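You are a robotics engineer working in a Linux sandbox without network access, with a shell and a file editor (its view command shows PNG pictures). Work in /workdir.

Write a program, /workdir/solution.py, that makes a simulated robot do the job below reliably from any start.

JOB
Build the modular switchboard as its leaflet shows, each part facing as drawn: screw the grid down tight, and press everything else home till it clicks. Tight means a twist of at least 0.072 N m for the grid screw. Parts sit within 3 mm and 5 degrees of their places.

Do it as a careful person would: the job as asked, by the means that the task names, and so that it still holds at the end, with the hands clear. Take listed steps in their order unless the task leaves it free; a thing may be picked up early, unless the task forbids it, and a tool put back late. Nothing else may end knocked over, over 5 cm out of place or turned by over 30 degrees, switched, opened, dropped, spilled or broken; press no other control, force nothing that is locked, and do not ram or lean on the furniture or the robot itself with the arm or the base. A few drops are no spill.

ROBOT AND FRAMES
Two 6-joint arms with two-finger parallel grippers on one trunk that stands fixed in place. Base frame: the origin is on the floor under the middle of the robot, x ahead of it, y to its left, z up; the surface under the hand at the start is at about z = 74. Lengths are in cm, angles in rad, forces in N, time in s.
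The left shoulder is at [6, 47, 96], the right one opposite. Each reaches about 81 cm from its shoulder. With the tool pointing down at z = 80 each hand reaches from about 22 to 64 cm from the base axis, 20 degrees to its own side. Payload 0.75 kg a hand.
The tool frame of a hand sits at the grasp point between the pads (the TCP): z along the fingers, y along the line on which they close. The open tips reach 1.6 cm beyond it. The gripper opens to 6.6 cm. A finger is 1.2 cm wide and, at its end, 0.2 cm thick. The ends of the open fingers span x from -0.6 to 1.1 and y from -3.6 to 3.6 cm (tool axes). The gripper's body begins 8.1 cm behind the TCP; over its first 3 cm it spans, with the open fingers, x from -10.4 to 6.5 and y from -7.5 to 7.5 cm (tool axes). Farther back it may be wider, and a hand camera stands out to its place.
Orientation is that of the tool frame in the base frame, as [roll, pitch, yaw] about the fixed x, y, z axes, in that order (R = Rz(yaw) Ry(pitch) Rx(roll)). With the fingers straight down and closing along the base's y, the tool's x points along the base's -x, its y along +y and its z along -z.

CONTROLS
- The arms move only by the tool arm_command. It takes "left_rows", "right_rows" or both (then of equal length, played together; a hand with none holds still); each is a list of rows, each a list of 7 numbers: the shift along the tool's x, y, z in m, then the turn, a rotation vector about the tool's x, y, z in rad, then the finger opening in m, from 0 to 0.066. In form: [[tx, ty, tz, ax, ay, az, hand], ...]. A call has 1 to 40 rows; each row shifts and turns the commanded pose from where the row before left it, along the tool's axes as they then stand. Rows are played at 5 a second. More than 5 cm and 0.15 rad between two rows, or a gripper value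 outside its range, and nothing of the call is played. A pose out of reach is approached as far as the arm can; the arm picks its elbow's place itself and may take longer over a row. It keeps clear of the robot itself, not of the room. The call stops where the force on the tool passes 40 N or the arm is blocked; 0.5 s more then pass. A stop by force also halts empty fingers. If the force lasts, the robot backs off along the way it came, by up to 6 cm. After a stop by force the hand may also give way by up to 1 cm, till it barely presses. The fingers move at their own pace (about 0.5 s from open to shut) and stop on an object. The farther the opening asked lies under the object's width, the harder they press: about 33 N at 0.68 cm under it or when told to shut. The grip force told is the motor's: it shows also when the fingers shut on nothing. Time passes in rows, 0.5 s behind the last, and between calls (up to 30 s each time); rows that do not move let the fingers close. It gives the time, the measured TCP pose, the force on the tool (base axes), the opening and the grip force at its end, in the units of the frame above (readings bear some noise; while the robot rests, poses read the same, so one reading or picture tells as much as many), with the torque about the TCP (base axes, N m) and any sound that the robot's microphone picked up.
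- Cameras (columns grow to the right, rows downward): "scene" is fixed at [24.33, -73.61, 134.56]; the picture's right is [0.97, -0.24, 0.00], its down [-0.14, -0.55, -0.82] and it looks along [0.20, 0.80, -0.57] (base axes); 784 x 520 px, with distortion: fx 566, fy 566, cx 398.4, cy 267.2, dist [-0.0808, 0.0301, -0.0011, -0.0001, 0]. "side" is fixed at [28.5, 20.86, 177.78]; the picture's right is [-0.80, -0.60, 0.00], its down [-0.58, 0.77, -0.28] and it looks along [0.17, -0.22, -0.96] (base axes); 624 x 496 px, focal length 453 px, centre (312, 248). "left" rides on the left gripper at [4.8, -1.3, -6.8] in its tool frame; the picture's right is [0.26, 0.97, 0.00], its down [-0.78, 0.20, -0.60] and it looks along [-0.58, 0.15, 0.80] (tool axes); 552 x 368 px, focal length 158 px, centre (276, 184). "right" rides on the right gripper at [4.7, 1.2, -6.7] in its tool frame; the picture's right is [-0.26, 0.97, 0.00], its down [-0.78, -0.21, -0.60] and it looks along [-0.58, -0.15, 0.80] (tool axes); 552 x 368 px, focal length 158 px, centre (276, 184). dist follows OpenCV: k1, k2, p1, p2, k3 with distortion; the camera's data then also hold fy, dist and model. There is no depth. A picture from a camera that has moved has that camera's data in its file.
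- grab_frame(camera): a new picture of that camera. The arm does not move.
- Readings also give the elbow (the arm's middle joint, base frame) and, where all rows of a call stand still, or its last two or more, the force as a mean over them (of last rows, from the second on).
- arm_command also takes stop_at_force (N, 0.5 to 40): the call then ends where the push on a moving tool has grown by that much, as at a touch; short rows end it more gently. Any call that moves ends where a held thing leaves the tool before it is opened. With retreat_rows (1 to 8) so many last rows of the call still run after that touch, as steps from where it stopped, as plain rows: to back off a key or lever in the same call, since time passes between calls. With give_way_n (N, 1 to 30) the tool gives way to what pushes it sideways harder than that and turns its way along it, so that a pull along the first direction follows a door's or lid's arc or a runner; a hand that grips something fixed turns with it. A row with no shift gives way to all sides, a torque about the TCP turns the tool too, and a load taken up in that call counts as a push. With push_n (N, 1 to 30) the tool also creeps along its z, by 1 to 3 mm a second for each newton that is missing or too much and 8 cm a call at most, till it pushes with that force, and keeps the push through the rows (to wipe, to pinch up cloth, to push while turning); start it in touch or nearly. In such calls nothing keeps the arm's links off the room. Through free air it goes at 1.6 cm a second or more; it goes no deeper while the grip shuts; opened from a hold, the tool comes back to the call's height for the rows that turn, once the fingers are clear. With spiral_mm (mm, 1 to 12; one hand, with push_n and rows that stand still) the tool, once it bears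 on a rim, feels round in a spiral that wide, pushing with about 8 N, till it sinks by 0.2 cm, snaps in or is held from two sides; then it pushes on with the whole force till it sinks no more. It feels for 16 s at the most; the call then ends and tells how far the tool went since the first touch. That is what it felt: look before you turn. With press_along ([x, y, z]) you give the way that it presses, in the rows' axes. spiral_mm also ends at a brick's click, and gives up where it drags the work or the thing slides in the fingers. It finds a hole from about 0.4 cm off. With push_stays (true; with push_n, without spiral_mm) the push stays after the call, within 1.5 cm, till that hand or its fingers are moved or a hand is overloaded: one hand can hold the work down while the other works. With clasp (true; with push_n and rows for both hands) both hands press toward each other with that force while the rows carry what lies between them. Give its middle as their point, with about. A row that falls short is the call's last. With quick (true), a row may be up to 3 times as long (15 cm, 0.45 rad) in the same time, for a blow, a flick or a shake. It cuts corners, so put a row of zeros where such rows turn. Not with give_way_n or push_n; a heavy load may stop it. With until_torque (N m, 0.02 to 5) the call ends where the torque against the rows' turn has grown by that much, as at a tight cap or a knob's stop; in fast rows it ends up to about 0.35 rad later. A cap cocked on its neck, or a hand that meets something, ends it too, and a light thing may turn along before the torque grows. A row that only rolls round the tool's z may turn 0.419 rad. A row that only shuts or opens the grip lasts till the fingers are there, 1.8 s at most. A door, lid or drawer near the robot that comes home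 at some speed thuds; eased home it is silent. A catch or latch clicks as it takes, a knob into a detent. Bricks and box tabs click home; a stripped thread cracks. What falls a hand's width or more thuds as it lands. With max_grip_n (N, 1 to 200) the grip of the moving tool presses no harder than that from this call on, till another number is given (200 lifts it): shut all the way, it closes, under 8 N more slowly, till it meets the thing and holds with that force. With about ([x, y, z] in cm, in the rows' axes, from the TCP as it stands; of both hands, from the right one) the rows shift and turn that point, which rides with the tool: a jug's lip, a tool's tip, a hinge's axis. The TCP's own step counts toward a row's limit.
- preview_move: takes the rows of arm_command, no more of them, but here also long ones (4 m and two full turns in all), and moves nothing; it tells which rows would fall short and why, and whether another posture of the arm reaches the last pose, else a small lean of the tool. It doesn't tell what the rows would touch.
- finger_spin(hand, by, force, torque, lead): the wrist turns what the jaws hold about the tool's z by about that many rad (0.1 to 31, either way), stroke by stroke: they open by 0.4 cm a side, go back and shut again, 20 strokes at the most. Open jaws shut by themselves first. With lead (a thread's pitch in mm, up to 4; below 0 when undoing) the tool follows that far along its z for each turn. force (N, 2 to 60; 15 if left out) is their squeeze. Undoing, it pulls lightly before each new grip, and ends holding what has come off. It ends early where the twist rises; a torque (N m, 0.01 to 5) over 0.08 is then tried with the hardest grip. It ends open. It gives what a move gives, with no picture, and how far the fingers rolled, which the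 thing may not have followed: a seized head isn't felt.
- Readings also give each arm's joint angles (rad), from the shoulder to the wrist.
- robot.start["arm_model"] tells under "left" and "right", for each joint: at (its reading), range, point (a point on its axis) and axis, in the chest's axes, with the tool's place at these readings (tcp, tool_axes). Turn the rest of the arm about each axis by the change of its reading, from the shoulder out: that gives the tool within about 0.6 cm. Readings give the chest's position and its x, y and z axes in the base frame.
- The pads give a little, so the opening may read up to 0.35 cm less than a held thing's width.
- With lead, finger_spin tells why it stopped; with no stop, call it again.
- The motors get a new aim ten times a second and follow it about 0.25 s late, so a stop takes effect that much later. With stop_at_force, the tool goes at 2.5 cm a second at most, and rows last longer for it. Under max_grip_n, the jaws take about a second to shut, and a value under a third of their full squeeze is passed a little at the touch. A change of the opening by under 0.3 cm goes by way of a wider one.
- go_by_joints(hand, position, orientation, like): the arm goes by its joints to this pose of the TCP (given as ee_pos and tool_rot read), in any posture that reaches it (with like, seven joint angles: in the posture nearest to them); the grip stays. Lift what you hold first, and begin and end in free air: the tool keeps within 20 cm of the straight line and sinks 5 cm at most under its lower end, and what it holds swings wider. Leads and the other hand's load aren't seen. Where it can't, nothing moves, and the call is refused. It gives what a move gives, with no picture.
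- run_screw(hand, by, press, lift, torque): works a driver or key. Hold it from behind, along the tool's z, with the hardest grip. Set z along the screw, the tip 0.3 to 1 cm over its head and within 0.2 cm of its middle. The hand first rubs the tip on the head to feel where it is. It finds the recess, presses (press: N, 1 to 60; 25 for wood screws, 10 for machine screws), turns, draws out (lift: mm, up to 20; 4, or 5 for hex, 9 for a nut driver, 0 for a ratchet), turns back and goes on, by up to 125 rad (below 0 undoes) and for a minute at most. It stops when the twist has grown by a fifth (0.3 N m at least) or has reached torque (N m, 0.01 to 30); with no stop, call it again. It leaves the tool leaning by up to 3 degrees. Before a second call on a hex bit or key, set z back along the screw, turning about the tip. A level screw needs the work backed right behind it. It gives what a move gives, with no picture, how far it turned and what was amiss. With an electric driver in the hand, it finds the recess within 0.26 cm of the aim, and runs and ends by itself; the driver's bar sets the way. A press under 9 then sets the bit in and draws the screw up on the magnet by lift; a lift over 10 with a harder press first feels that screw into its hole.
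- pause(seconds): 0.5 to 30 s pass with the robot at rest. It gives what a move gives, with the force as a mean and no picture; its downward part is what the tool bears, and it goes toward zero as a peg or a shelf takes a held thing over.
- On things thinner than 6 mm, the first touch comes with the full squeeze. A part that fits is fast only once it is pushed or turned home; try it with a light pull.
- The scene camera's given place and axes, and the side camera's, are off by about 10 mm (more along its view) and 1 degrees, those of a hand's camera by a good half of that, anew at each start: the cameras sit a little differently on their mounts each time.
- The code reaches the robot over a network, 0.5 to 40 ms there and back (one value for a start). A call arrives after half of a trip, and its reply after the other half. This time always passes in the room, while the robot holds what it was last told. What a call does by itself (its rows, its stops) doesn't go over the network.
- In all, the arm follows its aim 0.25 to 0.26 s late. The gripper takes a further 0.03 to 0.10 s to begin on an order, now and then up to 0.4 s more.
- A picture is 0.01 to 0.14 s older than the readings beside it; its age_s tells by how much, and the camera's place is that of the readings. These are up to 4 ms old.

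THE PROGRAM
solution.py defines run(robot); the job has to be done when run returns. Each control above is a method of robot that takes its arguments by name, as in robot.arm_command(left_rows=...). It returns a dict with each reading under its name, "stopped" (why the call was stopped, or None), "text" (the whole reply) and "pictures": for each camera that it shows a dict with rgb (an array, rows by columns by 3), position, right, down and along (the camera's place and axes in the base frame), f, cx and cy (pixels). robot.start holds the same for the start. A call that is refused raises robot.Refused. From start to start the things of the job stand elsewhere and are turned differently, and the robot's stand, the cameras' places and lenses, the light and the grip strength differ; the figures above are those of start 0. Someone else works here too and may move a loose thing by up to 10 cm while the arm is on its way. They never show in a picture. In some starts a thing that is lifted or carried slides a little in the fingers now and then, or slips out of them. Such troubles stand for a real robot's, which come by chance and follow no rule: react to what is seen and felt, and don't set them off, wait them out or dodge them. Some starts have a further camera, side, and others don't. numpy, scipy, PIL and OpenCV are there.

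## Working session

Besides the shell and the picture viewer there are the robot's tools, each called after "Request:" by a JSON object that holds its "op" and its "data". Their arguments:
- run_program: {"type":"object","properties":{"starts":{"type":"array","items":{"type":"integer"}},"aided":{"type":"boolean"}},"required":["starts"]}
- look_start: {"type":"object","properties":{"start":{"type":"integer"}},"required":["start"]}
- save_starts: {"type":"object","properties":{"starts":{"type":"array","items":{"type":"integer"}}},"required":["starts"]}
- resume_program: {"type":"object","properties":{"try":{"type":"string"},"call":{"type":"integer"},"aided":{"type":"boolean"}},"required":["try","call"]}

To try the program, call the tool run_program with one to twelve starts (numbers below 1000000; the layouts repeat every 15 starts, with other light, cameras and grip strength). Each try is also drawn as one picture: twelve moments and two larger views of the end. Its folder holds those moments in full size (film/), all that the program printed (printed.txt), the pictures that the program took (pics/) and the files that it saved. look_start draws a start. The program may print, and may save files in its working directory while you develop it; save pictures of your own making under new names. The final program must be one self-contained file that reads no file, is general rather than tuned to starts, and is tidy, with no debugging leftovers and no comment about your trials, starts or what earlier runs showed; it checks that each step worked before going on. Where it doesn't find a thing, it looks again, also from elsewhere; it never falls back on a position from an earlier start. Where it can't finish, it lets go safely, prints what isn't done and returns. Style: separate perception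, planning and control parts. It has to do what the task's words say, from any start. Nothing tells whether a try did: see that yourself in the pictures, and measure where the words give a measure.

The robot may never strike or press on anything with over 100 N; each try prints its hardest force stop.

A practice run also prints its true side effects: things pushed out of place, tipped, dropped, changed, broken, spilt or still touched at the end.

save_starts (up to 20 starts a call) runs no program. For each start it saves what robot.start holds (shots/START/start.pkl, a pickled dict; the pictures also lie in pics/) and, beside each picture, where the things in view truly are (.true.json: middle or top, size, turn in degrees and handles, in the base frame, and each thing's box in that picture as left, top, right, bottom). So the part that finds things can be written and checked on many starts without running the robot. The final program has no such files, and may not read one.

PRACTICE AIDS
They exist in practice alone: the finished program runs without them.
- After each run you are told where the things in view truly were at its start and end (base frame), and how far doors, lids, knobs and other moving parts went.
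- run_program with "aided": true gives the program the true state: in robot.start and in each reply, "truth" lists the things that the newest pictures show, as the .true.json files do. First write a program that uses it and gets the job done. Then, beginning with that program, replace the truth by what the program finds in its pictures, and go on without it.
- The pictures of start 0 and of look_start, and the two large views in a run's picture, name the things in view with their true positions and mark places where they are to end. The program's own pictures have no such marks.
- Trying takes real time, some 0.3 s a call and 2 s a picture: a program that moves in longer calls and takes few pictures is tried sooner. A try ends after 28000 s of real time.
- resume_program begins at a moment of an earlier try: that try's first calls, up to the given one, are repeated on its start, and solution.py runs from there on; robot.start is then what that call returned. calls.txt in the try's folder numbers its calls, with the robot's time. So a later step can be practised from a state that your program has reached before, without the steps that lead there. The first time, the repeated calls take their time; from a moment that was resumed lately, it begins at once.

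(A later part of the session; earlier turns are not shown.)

```bash
cd /workdir && ls && wc -l src/* dev/*.py && cat src/a_geometry.py src/b_models.py
```

```text
dev
pics
runs
shots
solution.py
src
start0
v
   152 src/a_geometry.py
   333 src/b_models.py
   459 src/c_perception.py
   302 src/d_planning.py
   131 src/e_control.py
   485 src/f_job.py
   142 dev/S.py
    17 dev/ba1.py
    70 dev/ba2.py
    80 dev/base.py
    14 dev/build.py
     9 dev/calls.py
    91 dev/edge.py
    19 dev/exp_servo.py
    24 dev/fing.py
    30 dev/fing2.py
    56 dev/harness.py
    10 dev/k1.py
    18 dev/k2.py
    16 dev/mk25.py
     7 dev/mk5.py
    19 dev/mont.py
     9 dev/plot.py
    17 dev/t1.py
    18 dev/t10.py
    10 dev/t11.py
    12 dev/t12.py
    15 dev/t2.py
    10 dev/t3.py
    20 dev/t4.py
    13 dev/t5.py
    13 dev/t6.py
     8 dev/t7.py
    11 dev/t8.py
     3 dev/t9.py
    48 dev/util.py
    11 dev/x1.py
    18 dev/x2.py
     9 dev/x3.py
    15 dev/x4.py
    13 dev/x5.py
    25 dev/x6.py
    28 dev/x7.py
    16 dev/x_common.py
   101 dev/x_old.py
  2927 total
"""Builds the modular switchboard of the leaflet with two arms and their hand cameras.

Lengths are in cm, angles in rad, poses are 4 x 4 matrices. The work frame has its origin under the
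middle of the wall box, on the mat, with x away from the robot, y to its left and z up.

The file has five parts: geometry, models, perception, planning and control.
"""
import functools
import itertools
from dataclasses import dataclass, field, replace

import cv2
import numpy as np
from scipy.spatial.transform import Rotation

# ======================================================================================
# Geometry
# ======================================================================================

DEG = np.pi / 180
X, Y, Z = np.eye(3)


def shift(x=0.0, y=0.0, z=0.0):
    pose = np.eye(4)
    pose[:3, 3] = x, y, z
    return pose


def turn(rotation_vector):
    pose = np.eye(4)
    pose[:3, :3] = cv2.Rodrigues(np.asarray(rotation_vector, float))[0]
    return pose


def inverse(pose):
    result = np.eye(4)
    result[:3, :3] = pose[:3, :3].T
    result[:3, 3] = -pose[:3, :3].T @ pose[:3, 3]
    return result


def apply(pose, points):
    return np.asarray(points, float) @ pose[:3, :3].T + pose[:3, 3]


def nudged(pose, step):
    """The pose shifted by step[:3] and turned about its own origin by step[3:], in outer axes."""
    result = turn(step[3:]) @ pose
    result[:3, 3] = pose[:3, 3] + step[:3]
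    return result


def difference(pose, reference):
    """The step that nudges the reference into the pose."""
    rotation = Rotation.from_matrix(pose[:3, :3] @ reference[:3, :3].T)
    return np.r_[pose[:3, 3] - reference[:3, 3], rotation.as_rotvec()]


def lever(offset):
    """Turns a small step of a body at one point into its step at a point that lies offset from it."""
    result = np.eye(6)
    result[:3, 3:] = np.cross(offset, np.eye(3))
    return result


def spread(*deviations):
    return np.diag(np.square(deviations))


def length(vectors):
    return np.linalg.norm(vectors, axis=-1)


def unit(vectors):
    return vectors / np.maximum(length(vectors), 1e-9)[..., None]


def yaw_of(pose):
    return np.arctan2(pose[1, 0], pose[0, 0])


def tilt_of(pose):
    return np.arccos(np.clip(pose[2, 2], -1, 1))


def lattice(*axes):
    return np.stack(np.meshgrid(*axes, indexing="ij"), -1).reshape(-1, len(axes)).astype(float)


FINGERS_DOWN = turn(np.pi * Y)


class Linkage:
    """Kinematics of one arm as its motors read it: waist, shoulder, elbow and three wrist joints."""

    def __init__(self, start, side):
        model = start["arm_model"][side]
        points = np.array(model["point"])
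        self.sense = np.sign(model["axis"][0][2])
        self.shoulder = points[1] + start["chest position"]
        upper = points[3] - points[1]
        self.upper = length(upper)
        self.crank = np.arctan2(length(upper[:2]), upper[2]) - model["at"][1]
        self.fore = length(points[5] - points[3])
        self.hand = length(model["tcp"] - points[5])
        self.low, self.high = np.delete(model["range"], 2, axis=0).T
        self.span = self.upper + self.fore

    def motion(self, q):
        """The tool's pose, and its step for a unit turn of each joint."""
        s = self.sense
        chain = ((s * Z, q[0], 0), (Y, q[1] + self.crank, self.upper), (Y, q[2] - self.crank, self.fore),
                 (s * Z, q[3], 0), (Y, q[4], 0), (s * Z, q[5], self.hand))
        pose, axes, points = shift(*self.shoulder), [], []
        for axis, angle, link in chain:
            axes.append(pose[:3, :3] @ axis)
            points.append(pose[:3, 3])
            pose = pose @ turn(angle * axis) @ shift(z=link)
        return pose, np.hstack([np.cross(axes, pose[:3, 3] - points), axes]).T

    def pose(self, q):
        return self.motion(q)[0]

    def wrist(self, poses):
        """The wrist's middle as seen from the shoulder."""
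        return poses[..., :3, 3] - poses[..., :3, 2] * self.hand - self.shoulder

    def joints(self, poses):
        """Joint angles for one pose or an array of poses, elbow up."""
        wrist = self.wrist(poses)
        heading = np.arctan2(wrist[..., 1], wrist[..., 0])
        cosine = (length(wrist) ** 2 - self.upper ** 2 - self.fore ** 2) / (2 * self.upper * self.fore)
        bend = np.arccos(np.clip(cosine, -1, 1))
        lean = (np.arctan2(length(wrist[..., :2]), wrist[..., 2])
                - np.arctan2(self.fore * np.sin(bend), self.upper + self.fore * np.cos(bend)))
        slope = lean + bend
        along = np.stack([np.cos(heading) * np.sin(slope), np.sin(heading) * np.sin(slope), np.cos(slope)], -1)
        across = np.stack([-np.sin(heading), np.cos(heading), 0 * heading], -1)
        m = np.stack([np.cross(across, along), across, along], -2) @ poses[..., :3, :3]
        s = self.sense
        return np.stack([s * heading, lean - self.crank, bend + self.crank,
                         s * np.arctan2(m[..., 1, 2], m[..., 0, 2]), np.arccos(np.clip(m[..., 2, 2], -1, 1)),
                         s * np.arctan2(m[..., 2, 1], -m[..., 2, 0])], -1)

    def weight_levers(self, q):
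        """How strongly the arm's weight turns each joint, in rough units."""
        upper, fore, roll, pitch = q[..., 1] + self.crank, q[..., 1] + q[..., 2], q[..., 3], q[..., 4]
        hand = np.sin(fore) * np.cos(pitch) + np.cos(fore) * np.sin(pitch) * np.cos(roll)
        elbow = np.sin(fore) + 0.2 * hand
        return np.stack([0 * fore, 1.3 * np.sin(upper) + elbow, elbow, -np.sin(fore) * np.sin(pitch) * np.sin(roll),
                         np.cos(fore) * np.sin(pitch) + np.sin(fore) * np.cos(pitch) * np.cos(roll), 0 * fore], -1)
# ======================================================================================
# Models: the shapes of the kit, the bench and the hand, and what the leaflet asks for
# ======================================================================================


class Shape:
    """A rigid body: the edges that show in a picture, and the blocks and upright drums that fill it."""

    def __init__(self, edges=(), solids=()):
        self.edges = np.array(edges, float).reshape(-1, 2, 3)
        self.solids = np.array(solids, float).reshape(-1, 7)
        self.centres, self.halves, self.round = self.solids[:, :3], self.solids[:, 3:6], self.solids[:, 6] > 0
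        self.radius = length(abs(self.centres) + self.halves).max(initial=0)
        self.low = (self.centres - self.halves).min(0, initial=np.inf)
        self.high = (self.centres + self.halves).max(0, initial=-np.inf)

    def distance(self, points):
        """From each point to the body; below zero inside it."""
        offsets = points[..., None, :] - self.centres
        gaps = abs(offsets) - self.halves
        gaps[..., self.round, 0] = length(offsets[..., self.round, :2]) - self.halves[self.round, 0]
        gaps[..., self.round, 1] = -np.inf
        return (length(np.maximum(gaps, 0)) + np.minimum(gaps.max(-1), 0)).min(-1, initial=np.inf)

    def hides(self, eye, points, margin=-0.03):
        """Whether the body, grown by the margin, stands between the eye and each point."""
        start, halves = eye - self.centres, np.maximum(self.halves + margin, 0.005)
        rays = (points - eye)[:, None] + 1e-9
        enter = (-np.sign(rays) * halves - start) / rays
        leave = (np.sign(rays) * halves - start) / rays
        if self.round.any():
            flat, origin = rays[..., :2], start[self.round, :2]
            nearest = -(flat * origin).sum(-1) / (flat ** 2).sum(-1)
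            inside = halves[self.round, 0] ** 2 - ((origin + nearest[..., None] * flat) ** 2).sum(-1)
            chord = np.sign(inside) * np.sqrt(abs(inside)) / length(flat)
            enter[:, self.round, 0], leave[:, self.round, 0] = nearest - chord, nearest + chord
        enter, leave = enter.max(-1), leave.min(-1)
        return ((enter < leave) & (enter < 0.999) & (leave > 0)).any(-1)

    def surface(self):
        """Points on the block that bounds the body."""
        return lattice(*(np.linspace(a, b, int((b - a) / 2) + 2) for a, b in zip(self.low, self.high)))

    def outline(self, eye):
        """The edges, with the sides of the drums as they are seen from the eye."""
        centres, halves = self.centres[self.round], self.halves[self.round]
        towards = (eye - centres) * [1, 1, 0]
        sine = np.minimum(halves[:, :1] / np.maximum(length(towards), 1e-6)[:, None], 1)
        lines = [self.edges]
        for side in (-1, 1):
            normal = unit(towards) * sine + side * np.cross(Z, unit(towards)) * np.sqrt(1 - sine ** 2)
            middle = centres + halves[:, :1] * normal
            lines.append(np.stack([middle - halves * Z, middle + halves * Z], 1))
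        return np.concatenate(lines)


def loop(corners):
    return list(zip(corners, np.roll(corners, -1, axis=0)))


def rectangle(half_x, half_y, z, x=0.0, y=0.0):
    return loop([(x + i * half_x, y + j * half_y, z) for i, j in ((-1, -1), (1, -1), (1, 1), (-1, 1))])


def circle(radius, z, x=0.0, y=0.0):
    angles = np.linspace(0, 2 * np.pi, 12 if radius < 0.8 else 24, endpoint=False)
    radius /= np.cos(angles[1] / 2)
    return loop([(x + radius * np.cos(a), y + radius * np.sin(a), z) for a in angles])


def frame(half_x, half_y, foot, top):
    """All twelve edges of a block."""
    posts = [((x, y, foot), (x, y, top)) for x in (-half_x, half_x) for y in (-half_y, half_y)]
    return rectangle(half_x, half_y, foot) + rectangle(half_x, half_y, top) + posts


def block(half_x, half_y, foot, top, x=0.0, y=0.0):
    return [(x, y, (foot + top) / 2, half_x, half_y, (top - foot) / 2, 0)]


def drum(radius, foot, top, x=0.0, y=0.0):
    return [(x, y, (foot + top) / 2, radius, radius, (top - foot) / 2, 1)]


def span(xs, ys, zs):
    return block(np.ptp(xs) / 2, np.ptp(ys) / 2, *zs, np.mean(xs), np.mean(ys))


def both(make):
    return make(-1) + make(1)


@dataclass(eq=False)
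class Thing:
    shape: Shape
    pose: np.ndarray = field(default_factory=shift)

    def distance(self, points):
        return self.shape.distance(apply(inverse(self.pose), points))

    def hides(self, eye, points, margin=-0.03):
        back = inverse(self.pose)
        return self.shape.hides(apply(back, eye), apply(back, points), margin)


MAT_HEIGHT = 75.2
MAT_X, MAT_Y = (-12.0, 20.18), (-40.56, 39.55)
TABLE_Z, TABLE_FRONT = -1.2, -15.18
BOX_X, BOX_Y, BOX_TOP = 8.0, 11.25, 5.0
INNER_X, INNER_Y, FLOOR = 7.13, 10.38, 0.66
LEDGE_Y, LEDGE_TOP = 7.64, 4.1
BAR_X, PEG_Y, SCREW_Y, ROW_X, PITCH = 3.0, 2.8, 9.0, 3.35, 2.25

BOX = Shape(
    rectangle(BOX_X, BOX_Y, BOX_TOP) + rectangle(INNER_X, INNER_Y, BOX_TOP)
    + rectangle(INNER_X, LEDGE_Y, LEDGE_TOP)[::2] + both(lambda s: rectangle(0.6, 2.0, FLOOR, s * BAR_X)),
    block(BOX_X, BOX_Y, 0, FLOOR)
    + both(lambda s: span((s * INNER_X, s * BOX_X), (-BOX_Y, BOX_Y), (0, BOX_TOP))
           + span((-BOX_X, BOX_X), (s * INNER_Y, s * BOX_Y), (0, BOX_TOP))
           + span((-INNER_X, INNER_X), (s * LEDGE_Y, s * INNER_Y), (0, LEDGE_TOP))))

BENCH = Shape(
    [((MAT_X[0], MAT_Y[0], 0), (MAT_X[0], MAT_Y[1], 0)), ((MAT_X[1], MAT_Y[0], 0), (MAT_X[1], -10, 0)),
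     ((TABLE_FRONT, -60, TABLE_Z), (TABLE_FRONT, 40, TABLE_Z))] + [((MAT_X[0], y, 0), (17, y, 0)) for y in MAT_Y],
    span(MAT_X, MAT_Y, (TABLE_Z, 0)) + span((TABLE_FRONT, 28), (-90, 43), (-5, TABLE_Z)))

RACK_TOP, HOLDER_FLOOR = 2.2, 0.5
CHOCKS = both(lambda s: block(0.65, 4.6, 0, 0.9, 8.65 * s) + block(4.1, 0.65, 0, 0.9, 0, 11.9 * s))
RACKS = both(lambda s: sum((block(5.8, 1.0, 0, RACK_TOP, x, 27 + 8.5 * s) for x in (-4, 11.6)), []))
DRIVER = block(2.1, 5.4, 0, 3.1, 15.3, 5.5) + block(0.4, 5, 0, 1.9, 15.3, -4.7) + block(2.2, 0.7, 0, 1.6, 15.3, -6.6)
HOLDER = block(1.0, 3.0, 0, 1.3, 15.7, -30.4)
FITTINGS = Shape(solids=CHOCKS + RACKS + DRIVER + HOLDER)

ROOM = Shape(solids=span((MAT_X[1], 22), (-90, 43), (0, 2)) + span((21, 28), (-90, 43), (0, 4.5))
             + span((27, 35), (-120, 90), (0, 90)) + span((-12, 20), (-62, -42.6), (TABLE_Z, 1.3))
             + span((-12, 20), (-100, -62), (0, 8)) + span((20, 28), (-100, -55), (0, 36))
             + sum((span((20.9 + 0.6 * step, 28), (-21, 21), (4, 9 + 5 * step)) for step in range(6)), []))
CLUTTER = Shape(solids=span((TABLE_FRONT, MAT_X[1]), (-42, 42), (0, 4.5)))  # where any loose part may stand
STAND = Shape(solids=span((-30, 18.5), (-62, 62), (60, 83.5)))

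WIDEST = 6.6
FINGERTIP = np.array([0.34, 0.0, 1.63])
PAD = FINGERTIP - 0.5 * Z
FINGER_SECTIONS = np.array([  # z, x from, x to, y from and y to beyond the half opening; tool axes
    [1.63, -0.14, 0.82, 0.0, 0.18], [-2.0, -1.44, 1.55, 0.36, 1.77], [-2.8, -1.72, 1.72, 0.44, 2.5],
    [-3.5, -2.0, 1.9, 0.5, 3.0], [-4.5, -2.33, 2.06, 0.6, 3.1], [-6.0, -2.4, 2.1, 0.7, 3.0],
    [-8.1, -2.4, 2.1, 0.7, 3.0]])


def finger_corners(opening):
    """Corners by finger and cross-section, in tool axes."""
    return np.array([[[(x, side * (opening / 2 + y), z) for x in (x0, x1) for y in (y0, y1)]
                      for z, x0, x1, y0, y1 in FINGER_SECTIONS] for side in (-1, 1)])


def finger_edges(opening, eye):
    """The straight edges that outline the fingers for a camera at the eye, in tool axes."""
    edges = []
    for side, corners in zip((-1, 1), finger_corners(opening)):
        edges.append((corners[0, 3], corners[1, 3]))
        if opening / 2 - side * eye[1] > 0.9:
            edges += [(corners[0, 0], corners[4, 0]), (corners[0, 0], corners[0, 2])]
    return edges


def hand_points(opening, mount):
    """Points on the hand's surface in tool axes, and the room that each should have to spare."""
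    heights = np.array([1.63, 1.2, 0.7, 0.1, -0.6, -1.3, -2.0, -2.8, -3.5, -4.5, -6.0])
    sections = np.array([np.interp(-heights, -FINGER_SECTIONS[:, 0], column) for column in FINGER_SECTIONS.T]).T
    points = [lattice(np.linspace(x0, x1, 3), side * (opening / 2 + np.array([y0, y1])), [z])
              for z, x0, x1, y0, y1 in sections for side in (-1, 1)]
    points += [lattice([-2.7, 0, 3], np.linspace(-1, 1, 7) * max(5.3, opening / 2 + 4.2), [-8.1, -11]),
               lattice([-3.5, 3.5], [-3.5, 3.5], [-15, -19, -23]),
               lattice([-10.4, -8, -6], [-2.3, 0, 2.3], [-9.5, -13.5]),
               mount[:3, 3] + lattice([-0.6, 0.6, 1.8], [-1.2, 0, 1.2], [0.5, -2])]
    points = np.concatenate(points)
    return points, np.interp(-points[:, 2], [-1, 4.5, 8], [0, 0.08, 0.7])


# Colours of level faces, as logarithms against the mat (lightness, red over blue, green over both), and their leeway.
WHITE = (0.95, 0.48, 0.00, 0.18, 0.09, 0.04)
CREAM = (0.83, 0.70, 0.05, 0.20, 0.10, 0.04)
SLATE = (0.79, 0.37, 0.00, 0.25, 0.10, 0.04)
STEEL = (0.50, 0.48, 0.00, 0.55, 0.14, 0.04)
GREY = (0.47, 0.45, 0.00, 0.27, 0.09, 0.04)
BLACK = (-0.35, 0.40, 0.00, 0.40, 0.20, 0.06)
CRIMSON = (0.05, 1.50, -0.44, 0.50, 0.60, 0.20)
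ORANGE = (0.15, 2.10, 0.25, 0.40, 0.70, 0.25)
YELLOW = (0.74, 1.60, 0.47, 0.30, 0.45, 0.20)
GREEN = (-0.10, 0.44, 0.50, 0.30, 0.20, 0.18)
BLUE = (0.08, -0.30, -0.09, 0.35, 0.25, 0.05)


def patches(colour, points, normal=Z):
    return [(*point, *normal, *colour) for point in points]


def coat(colour, half_x, half_y, z):
    """Patches on the four upright faces of a block."""
    return both(lambda s: patches(colour, [(s * half_x, 0.7 * half_y, z)], s * X)
                + patches(colour, [(0, s * half_y, z)], s * Y))


@dataclass(eq=False)
class Kind:
    """A kind of part. Its frame lies in the middle of its foot and is the work frame's way round when built in."""
    name: str
    shape: Shape
    patches: list  # spots whose colours tell it from other kinds: point, normal, colour
    grips: list  # the point between the pads, the heading of the line on which they close, the width there
    outlines: int  # in how many turns about its z it has the same outline
    symmetry: int  # in how many of them it is the same altogether
    rocker: bool = False

    @property
    def plate(self):
        return self.shape.radius > 8

    def turns(self, count):
        return [turn(2 * np.pi * i / count * Z) for i in range(count)]


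class Part(Thing):
    def __init__(self, kind, pose):
        super().__init__(kind.shape, pose)
        self.kind = kind
        self.evidence = 0.0  # that a rocker switch faces this way and not the other


CAP_FOOT, CAP_TOP, ROUND = 2.3, 3.5, 12


def module(name, slots, colour, marks, edges=(), solids=(), symmetry=1, rocker=False):
    cap, body = slots * PITCH / 2 - 0.015, slots * PITCH / 2 - 0.215
    shape = Shape([*frame(1.92, body, 0, CAP_FOOT), *frame(2.25, cap, CAP_FOOT, CAP_TOP), *edges],
                  [*block(1.92, body, 0, CAP_FOOT), *block(2.25, cap, CAP_FOOT, CAP_TOP), *solids])
    spots = marks + coat(colour, 2.25, cap, 2.9) + coat(BLACK, 1.92, body, 0.8) + patches(BLACK, [(0, 0, 0)], -Z)
    return Kind(name, shape, spots, [((0, 0, 3.0), 0, 4.5), ((0, 0, 3.0), 90 * DEG, 2 * cap)], 2 * slots, symmetry, rocker)


def switch(name, colour, **options):
    plate = block(1.92, 0.9, CAP_TOP, 3.63) + block(0.6, 0.9, CAP_TOP, 3.75, 1.3) + block(0.3, 0.9, CAP_TOP, 3.83, 1.6)
    marks = patches(WHITE, [(-0.9, 0, 3.63)]) + patches(colour, [(0.3, 0, 3.65), (1.1, 0, 3.75)])
    return module(name, 1, colour, marks, solids=plate, **options)


def bar(name, colour):
    shape = Shape(frame(0.9, 3.5, 0, 1) + frame(0.39, 2.07, 1, 1.35) + both(lambda s: circle(0.27, 1, 0, s * PEG_Y)),
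                  block(0.9, 3.5, 0, 1) + block(0.39, 2.07, 1, 1.35))
    spots = (patches(colour, lattice([-0.6, 0.6], [-2.45, 2.45], [1])) + coat(colour, 0.9, 3.5, 0.5)
             + patches(colour, [(0, -1.5, 0), (0, 1.5, 0)], -Z))
    return Kind(name, shape, spots, [((0, y, 0.8), 0, 1.8) for y in (0, -2.2, 2.2)], 2, 2)


def all_round(height, width):
    return [((0, 0, height), heading * DEG, width) for heading in range(0, 180, 30)]


def ring(radius, z, angles=(0, 90, 180, 270)):
    return [(radius * np.cos(angle * DEG), radius * np.sin(angle * DEG), z) for angle in angles]


FAN_DOTS = ring(1.76, CAP_TOP, (-120, -60, 0))
SOCKET_HOLES = [(1.16, 0, CAP_TOP), (-0.75, 0.96, CAP_TOP), (-0.75, -0.96, CAP_TOP)]
ROCKER = switch("white rocker switch", WHITE, rocker=True)
RED, BELL = switch("red power switch", CRIMSON), switch("grey bell push", GREY)
BLANK = module("cream blank", 1, CREAM, patches(CREAM, lattice([-1.2, 0, 1.2], [0], [CAP_TOP])), symmetry=2)
AMBER = module("amber indicator", 1, WHITE,
               patches(ORANGE, ring(0.6, 3.6, (0, 180))) + patches(WHITE, ring(1.8, CAP_TOP, (0, 180))), symmetry=2)
FAN = module("fan regulator", 2, WHITE, patches(BLUE, FAN_DOTS[:2]) + patches(WHITE, SOCKET_HOLES),
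             sum((circle(r, z, x, y) for r, (x, y, z) in zip((0.26, 0.22, 0.18), FAN_DOTS)), []), drum(0.3, CAP_TOP, 4.5))
SOCKET = module("socket", 2, WHITE, patches(BLACK, SOCKET_HOLES) + patches(WHITE, ring(1.2, CAP_TOP, (60, -60))),
                sum((circle(r, z, x, y) for r, (x, y, z) in zip((0.39, 0.31, 0.31), SOCKET_HOLES)), []))
BLUE_BAR, GREEN_BAR = bar("blue neutral bar", BLUE), bar("green earth bar", GREEN)
SCREW = Kind("grid screw",
             Shape(circle(0.43, 1.8) + circle(0.23, 1.8) + circle(0.18, 0), drum(0.43, 1.4, 1.8) + drum(0.18, 0, 1.4)),
             patches(STEEL, ring(0.3, 1.8)) + coat(STEEL, 0.14, 0.18, 0.7), all_round(1.7, 0.9), ROUND, ROUND)
KNOB = Kind("regulator knob", Shape(circle(1.35, 0) + circle(1.33, 1.35) + circle(0.94, 1.48), drum(1.35, 0, 1.35)),
            patches(STEEL, ring(0.5, 1.48)) + patches(BLACK, ring(1.17, 1.35)) + patches(BLACK, ring(0.8, 0), -Z),
            all_round(0.95, 2.7), ROUND, ROUND)
ROWS = {ROW_X: [AMBER, ROCKER, ROCKER, ROCKER, FAN], -ROW_X: [RED, SOCKET, BLANK, ROCKER, BELL]}


def slots():
    """Each module's kind, the middle of its slot in the grid and half the slot's width."""
    for x, kinds in ROWS.items():
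        y = 3 * PITCH
        for kind in kinds:
            half = round(2 * kind.shape.high[1] / PITCH) * PITCH / 2
            yield kind, x, y - half, half - 0.135
            y -= 2 * half


GRID = Kind("module grid", Shape(
    rectangle(7.01, 10.28, 0.5) + both(lambda s: circle(0.24, 0.5, 0, s * SCREW_Y))
    + sum((rectangle(2.0, half, 0.5, x, y) for _, x, y, half in slots()), []),
    block(1.35, 10.26, 0, 0.5) + both(lambda s: span((s * 5.35, s * 7), (-10.26, 10.26), (0, 0.5))
                                      + span((-7, 7), (s * 6.615, s * 10.26), (0, 0.5)))
    + sum((block(2.1, 0.135, 0, 0.5, x, y + half + 0.135) for _, x, y, half in slots() if y < 5), [])),
    patches(SLATE, lattice([-4, 4], [-8.5, 8.5], [0.5])) + patches(YELLOW, [(0, 0, 0.5)]),
    [((0, PITCH / 2, 0.1), 0, 2.7), ((0, -PITCH / 2, 0.1), 0, 2.7)], 2, 1)
COVER = Kind("cover plate", Shape(
    frame(8.2, 11.6, 0, 0.7) + both(lambda s: rectangle(2.31, 6.81, 0.7, s * ROW_X)),
    block(1.04, 11.6, 0, 0.7) + both(lambda s: span((s * 5.66, s * 8.2), (-11.6, 11.6), (0, 0.7))
                                     + span((-8.2, 8.2), (s * 6.81, s * 11.6), (0, 0.7)))),
    patches(WHITE, lattice([-7, 0, 7], [-9, 0, 9], [0.7])), [((0, 0, 0.8), 0, 2.08)], 2, 2)


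@dataclass(eq=False)
class Seat:
    """The place of one part in the switchboard."""
    kind: Kind
    pose: np.ndarray
    entry: float  # how high over its seat the part meets the rim that guides it
    release: float  # how high over its seat the fingers may let it go
    force: float  # what it takes to make it click, in N; zero where nothing clicks
    part: Part = None
    done: bool = False


GRID_TOP, MODULE_FOOT, SCREW_FOOT = 4.6, 2.4, 3.2


def leaflet():
    """The seats in the order of the leaflet's steps."""
    face = MODULE_FOOT + CAP_TOP
    return [Seat(BLUE_BAR, shift(BAR_X, 0, FLOOR), 0.8, 0.1, 10),
            Seat(GREEN_BAR, shift(-BAR_X, 0, FLOOR), 0.8, 0.1, 10),
            Seat(GRID, shift(z=LEDGE_TOP), BOX_TOP - LEDGE_TOP, 0, 0),
            *(Seat(SCREW, shift(0, y, SCREW_FOOT), GRID_TOP - SCREW_FOOT, 0.45, 0) for y in (-SCREW_Y, SCREW_Y)),
            *(Seat(kind, shift(x, y, MODULE_FOOT), GRID_TOP - MODULE_FOOT, 0.15, 7) for kind, x, y, _ in slots()),
            Seat(COVER, shift(z=BOX_TOP), face - BOX_TOP, 0.55, 10),
            Seat(KNOB, shift(ROW_X, -2 * PITCH, face), 1.0, 0.2, 7)]
```

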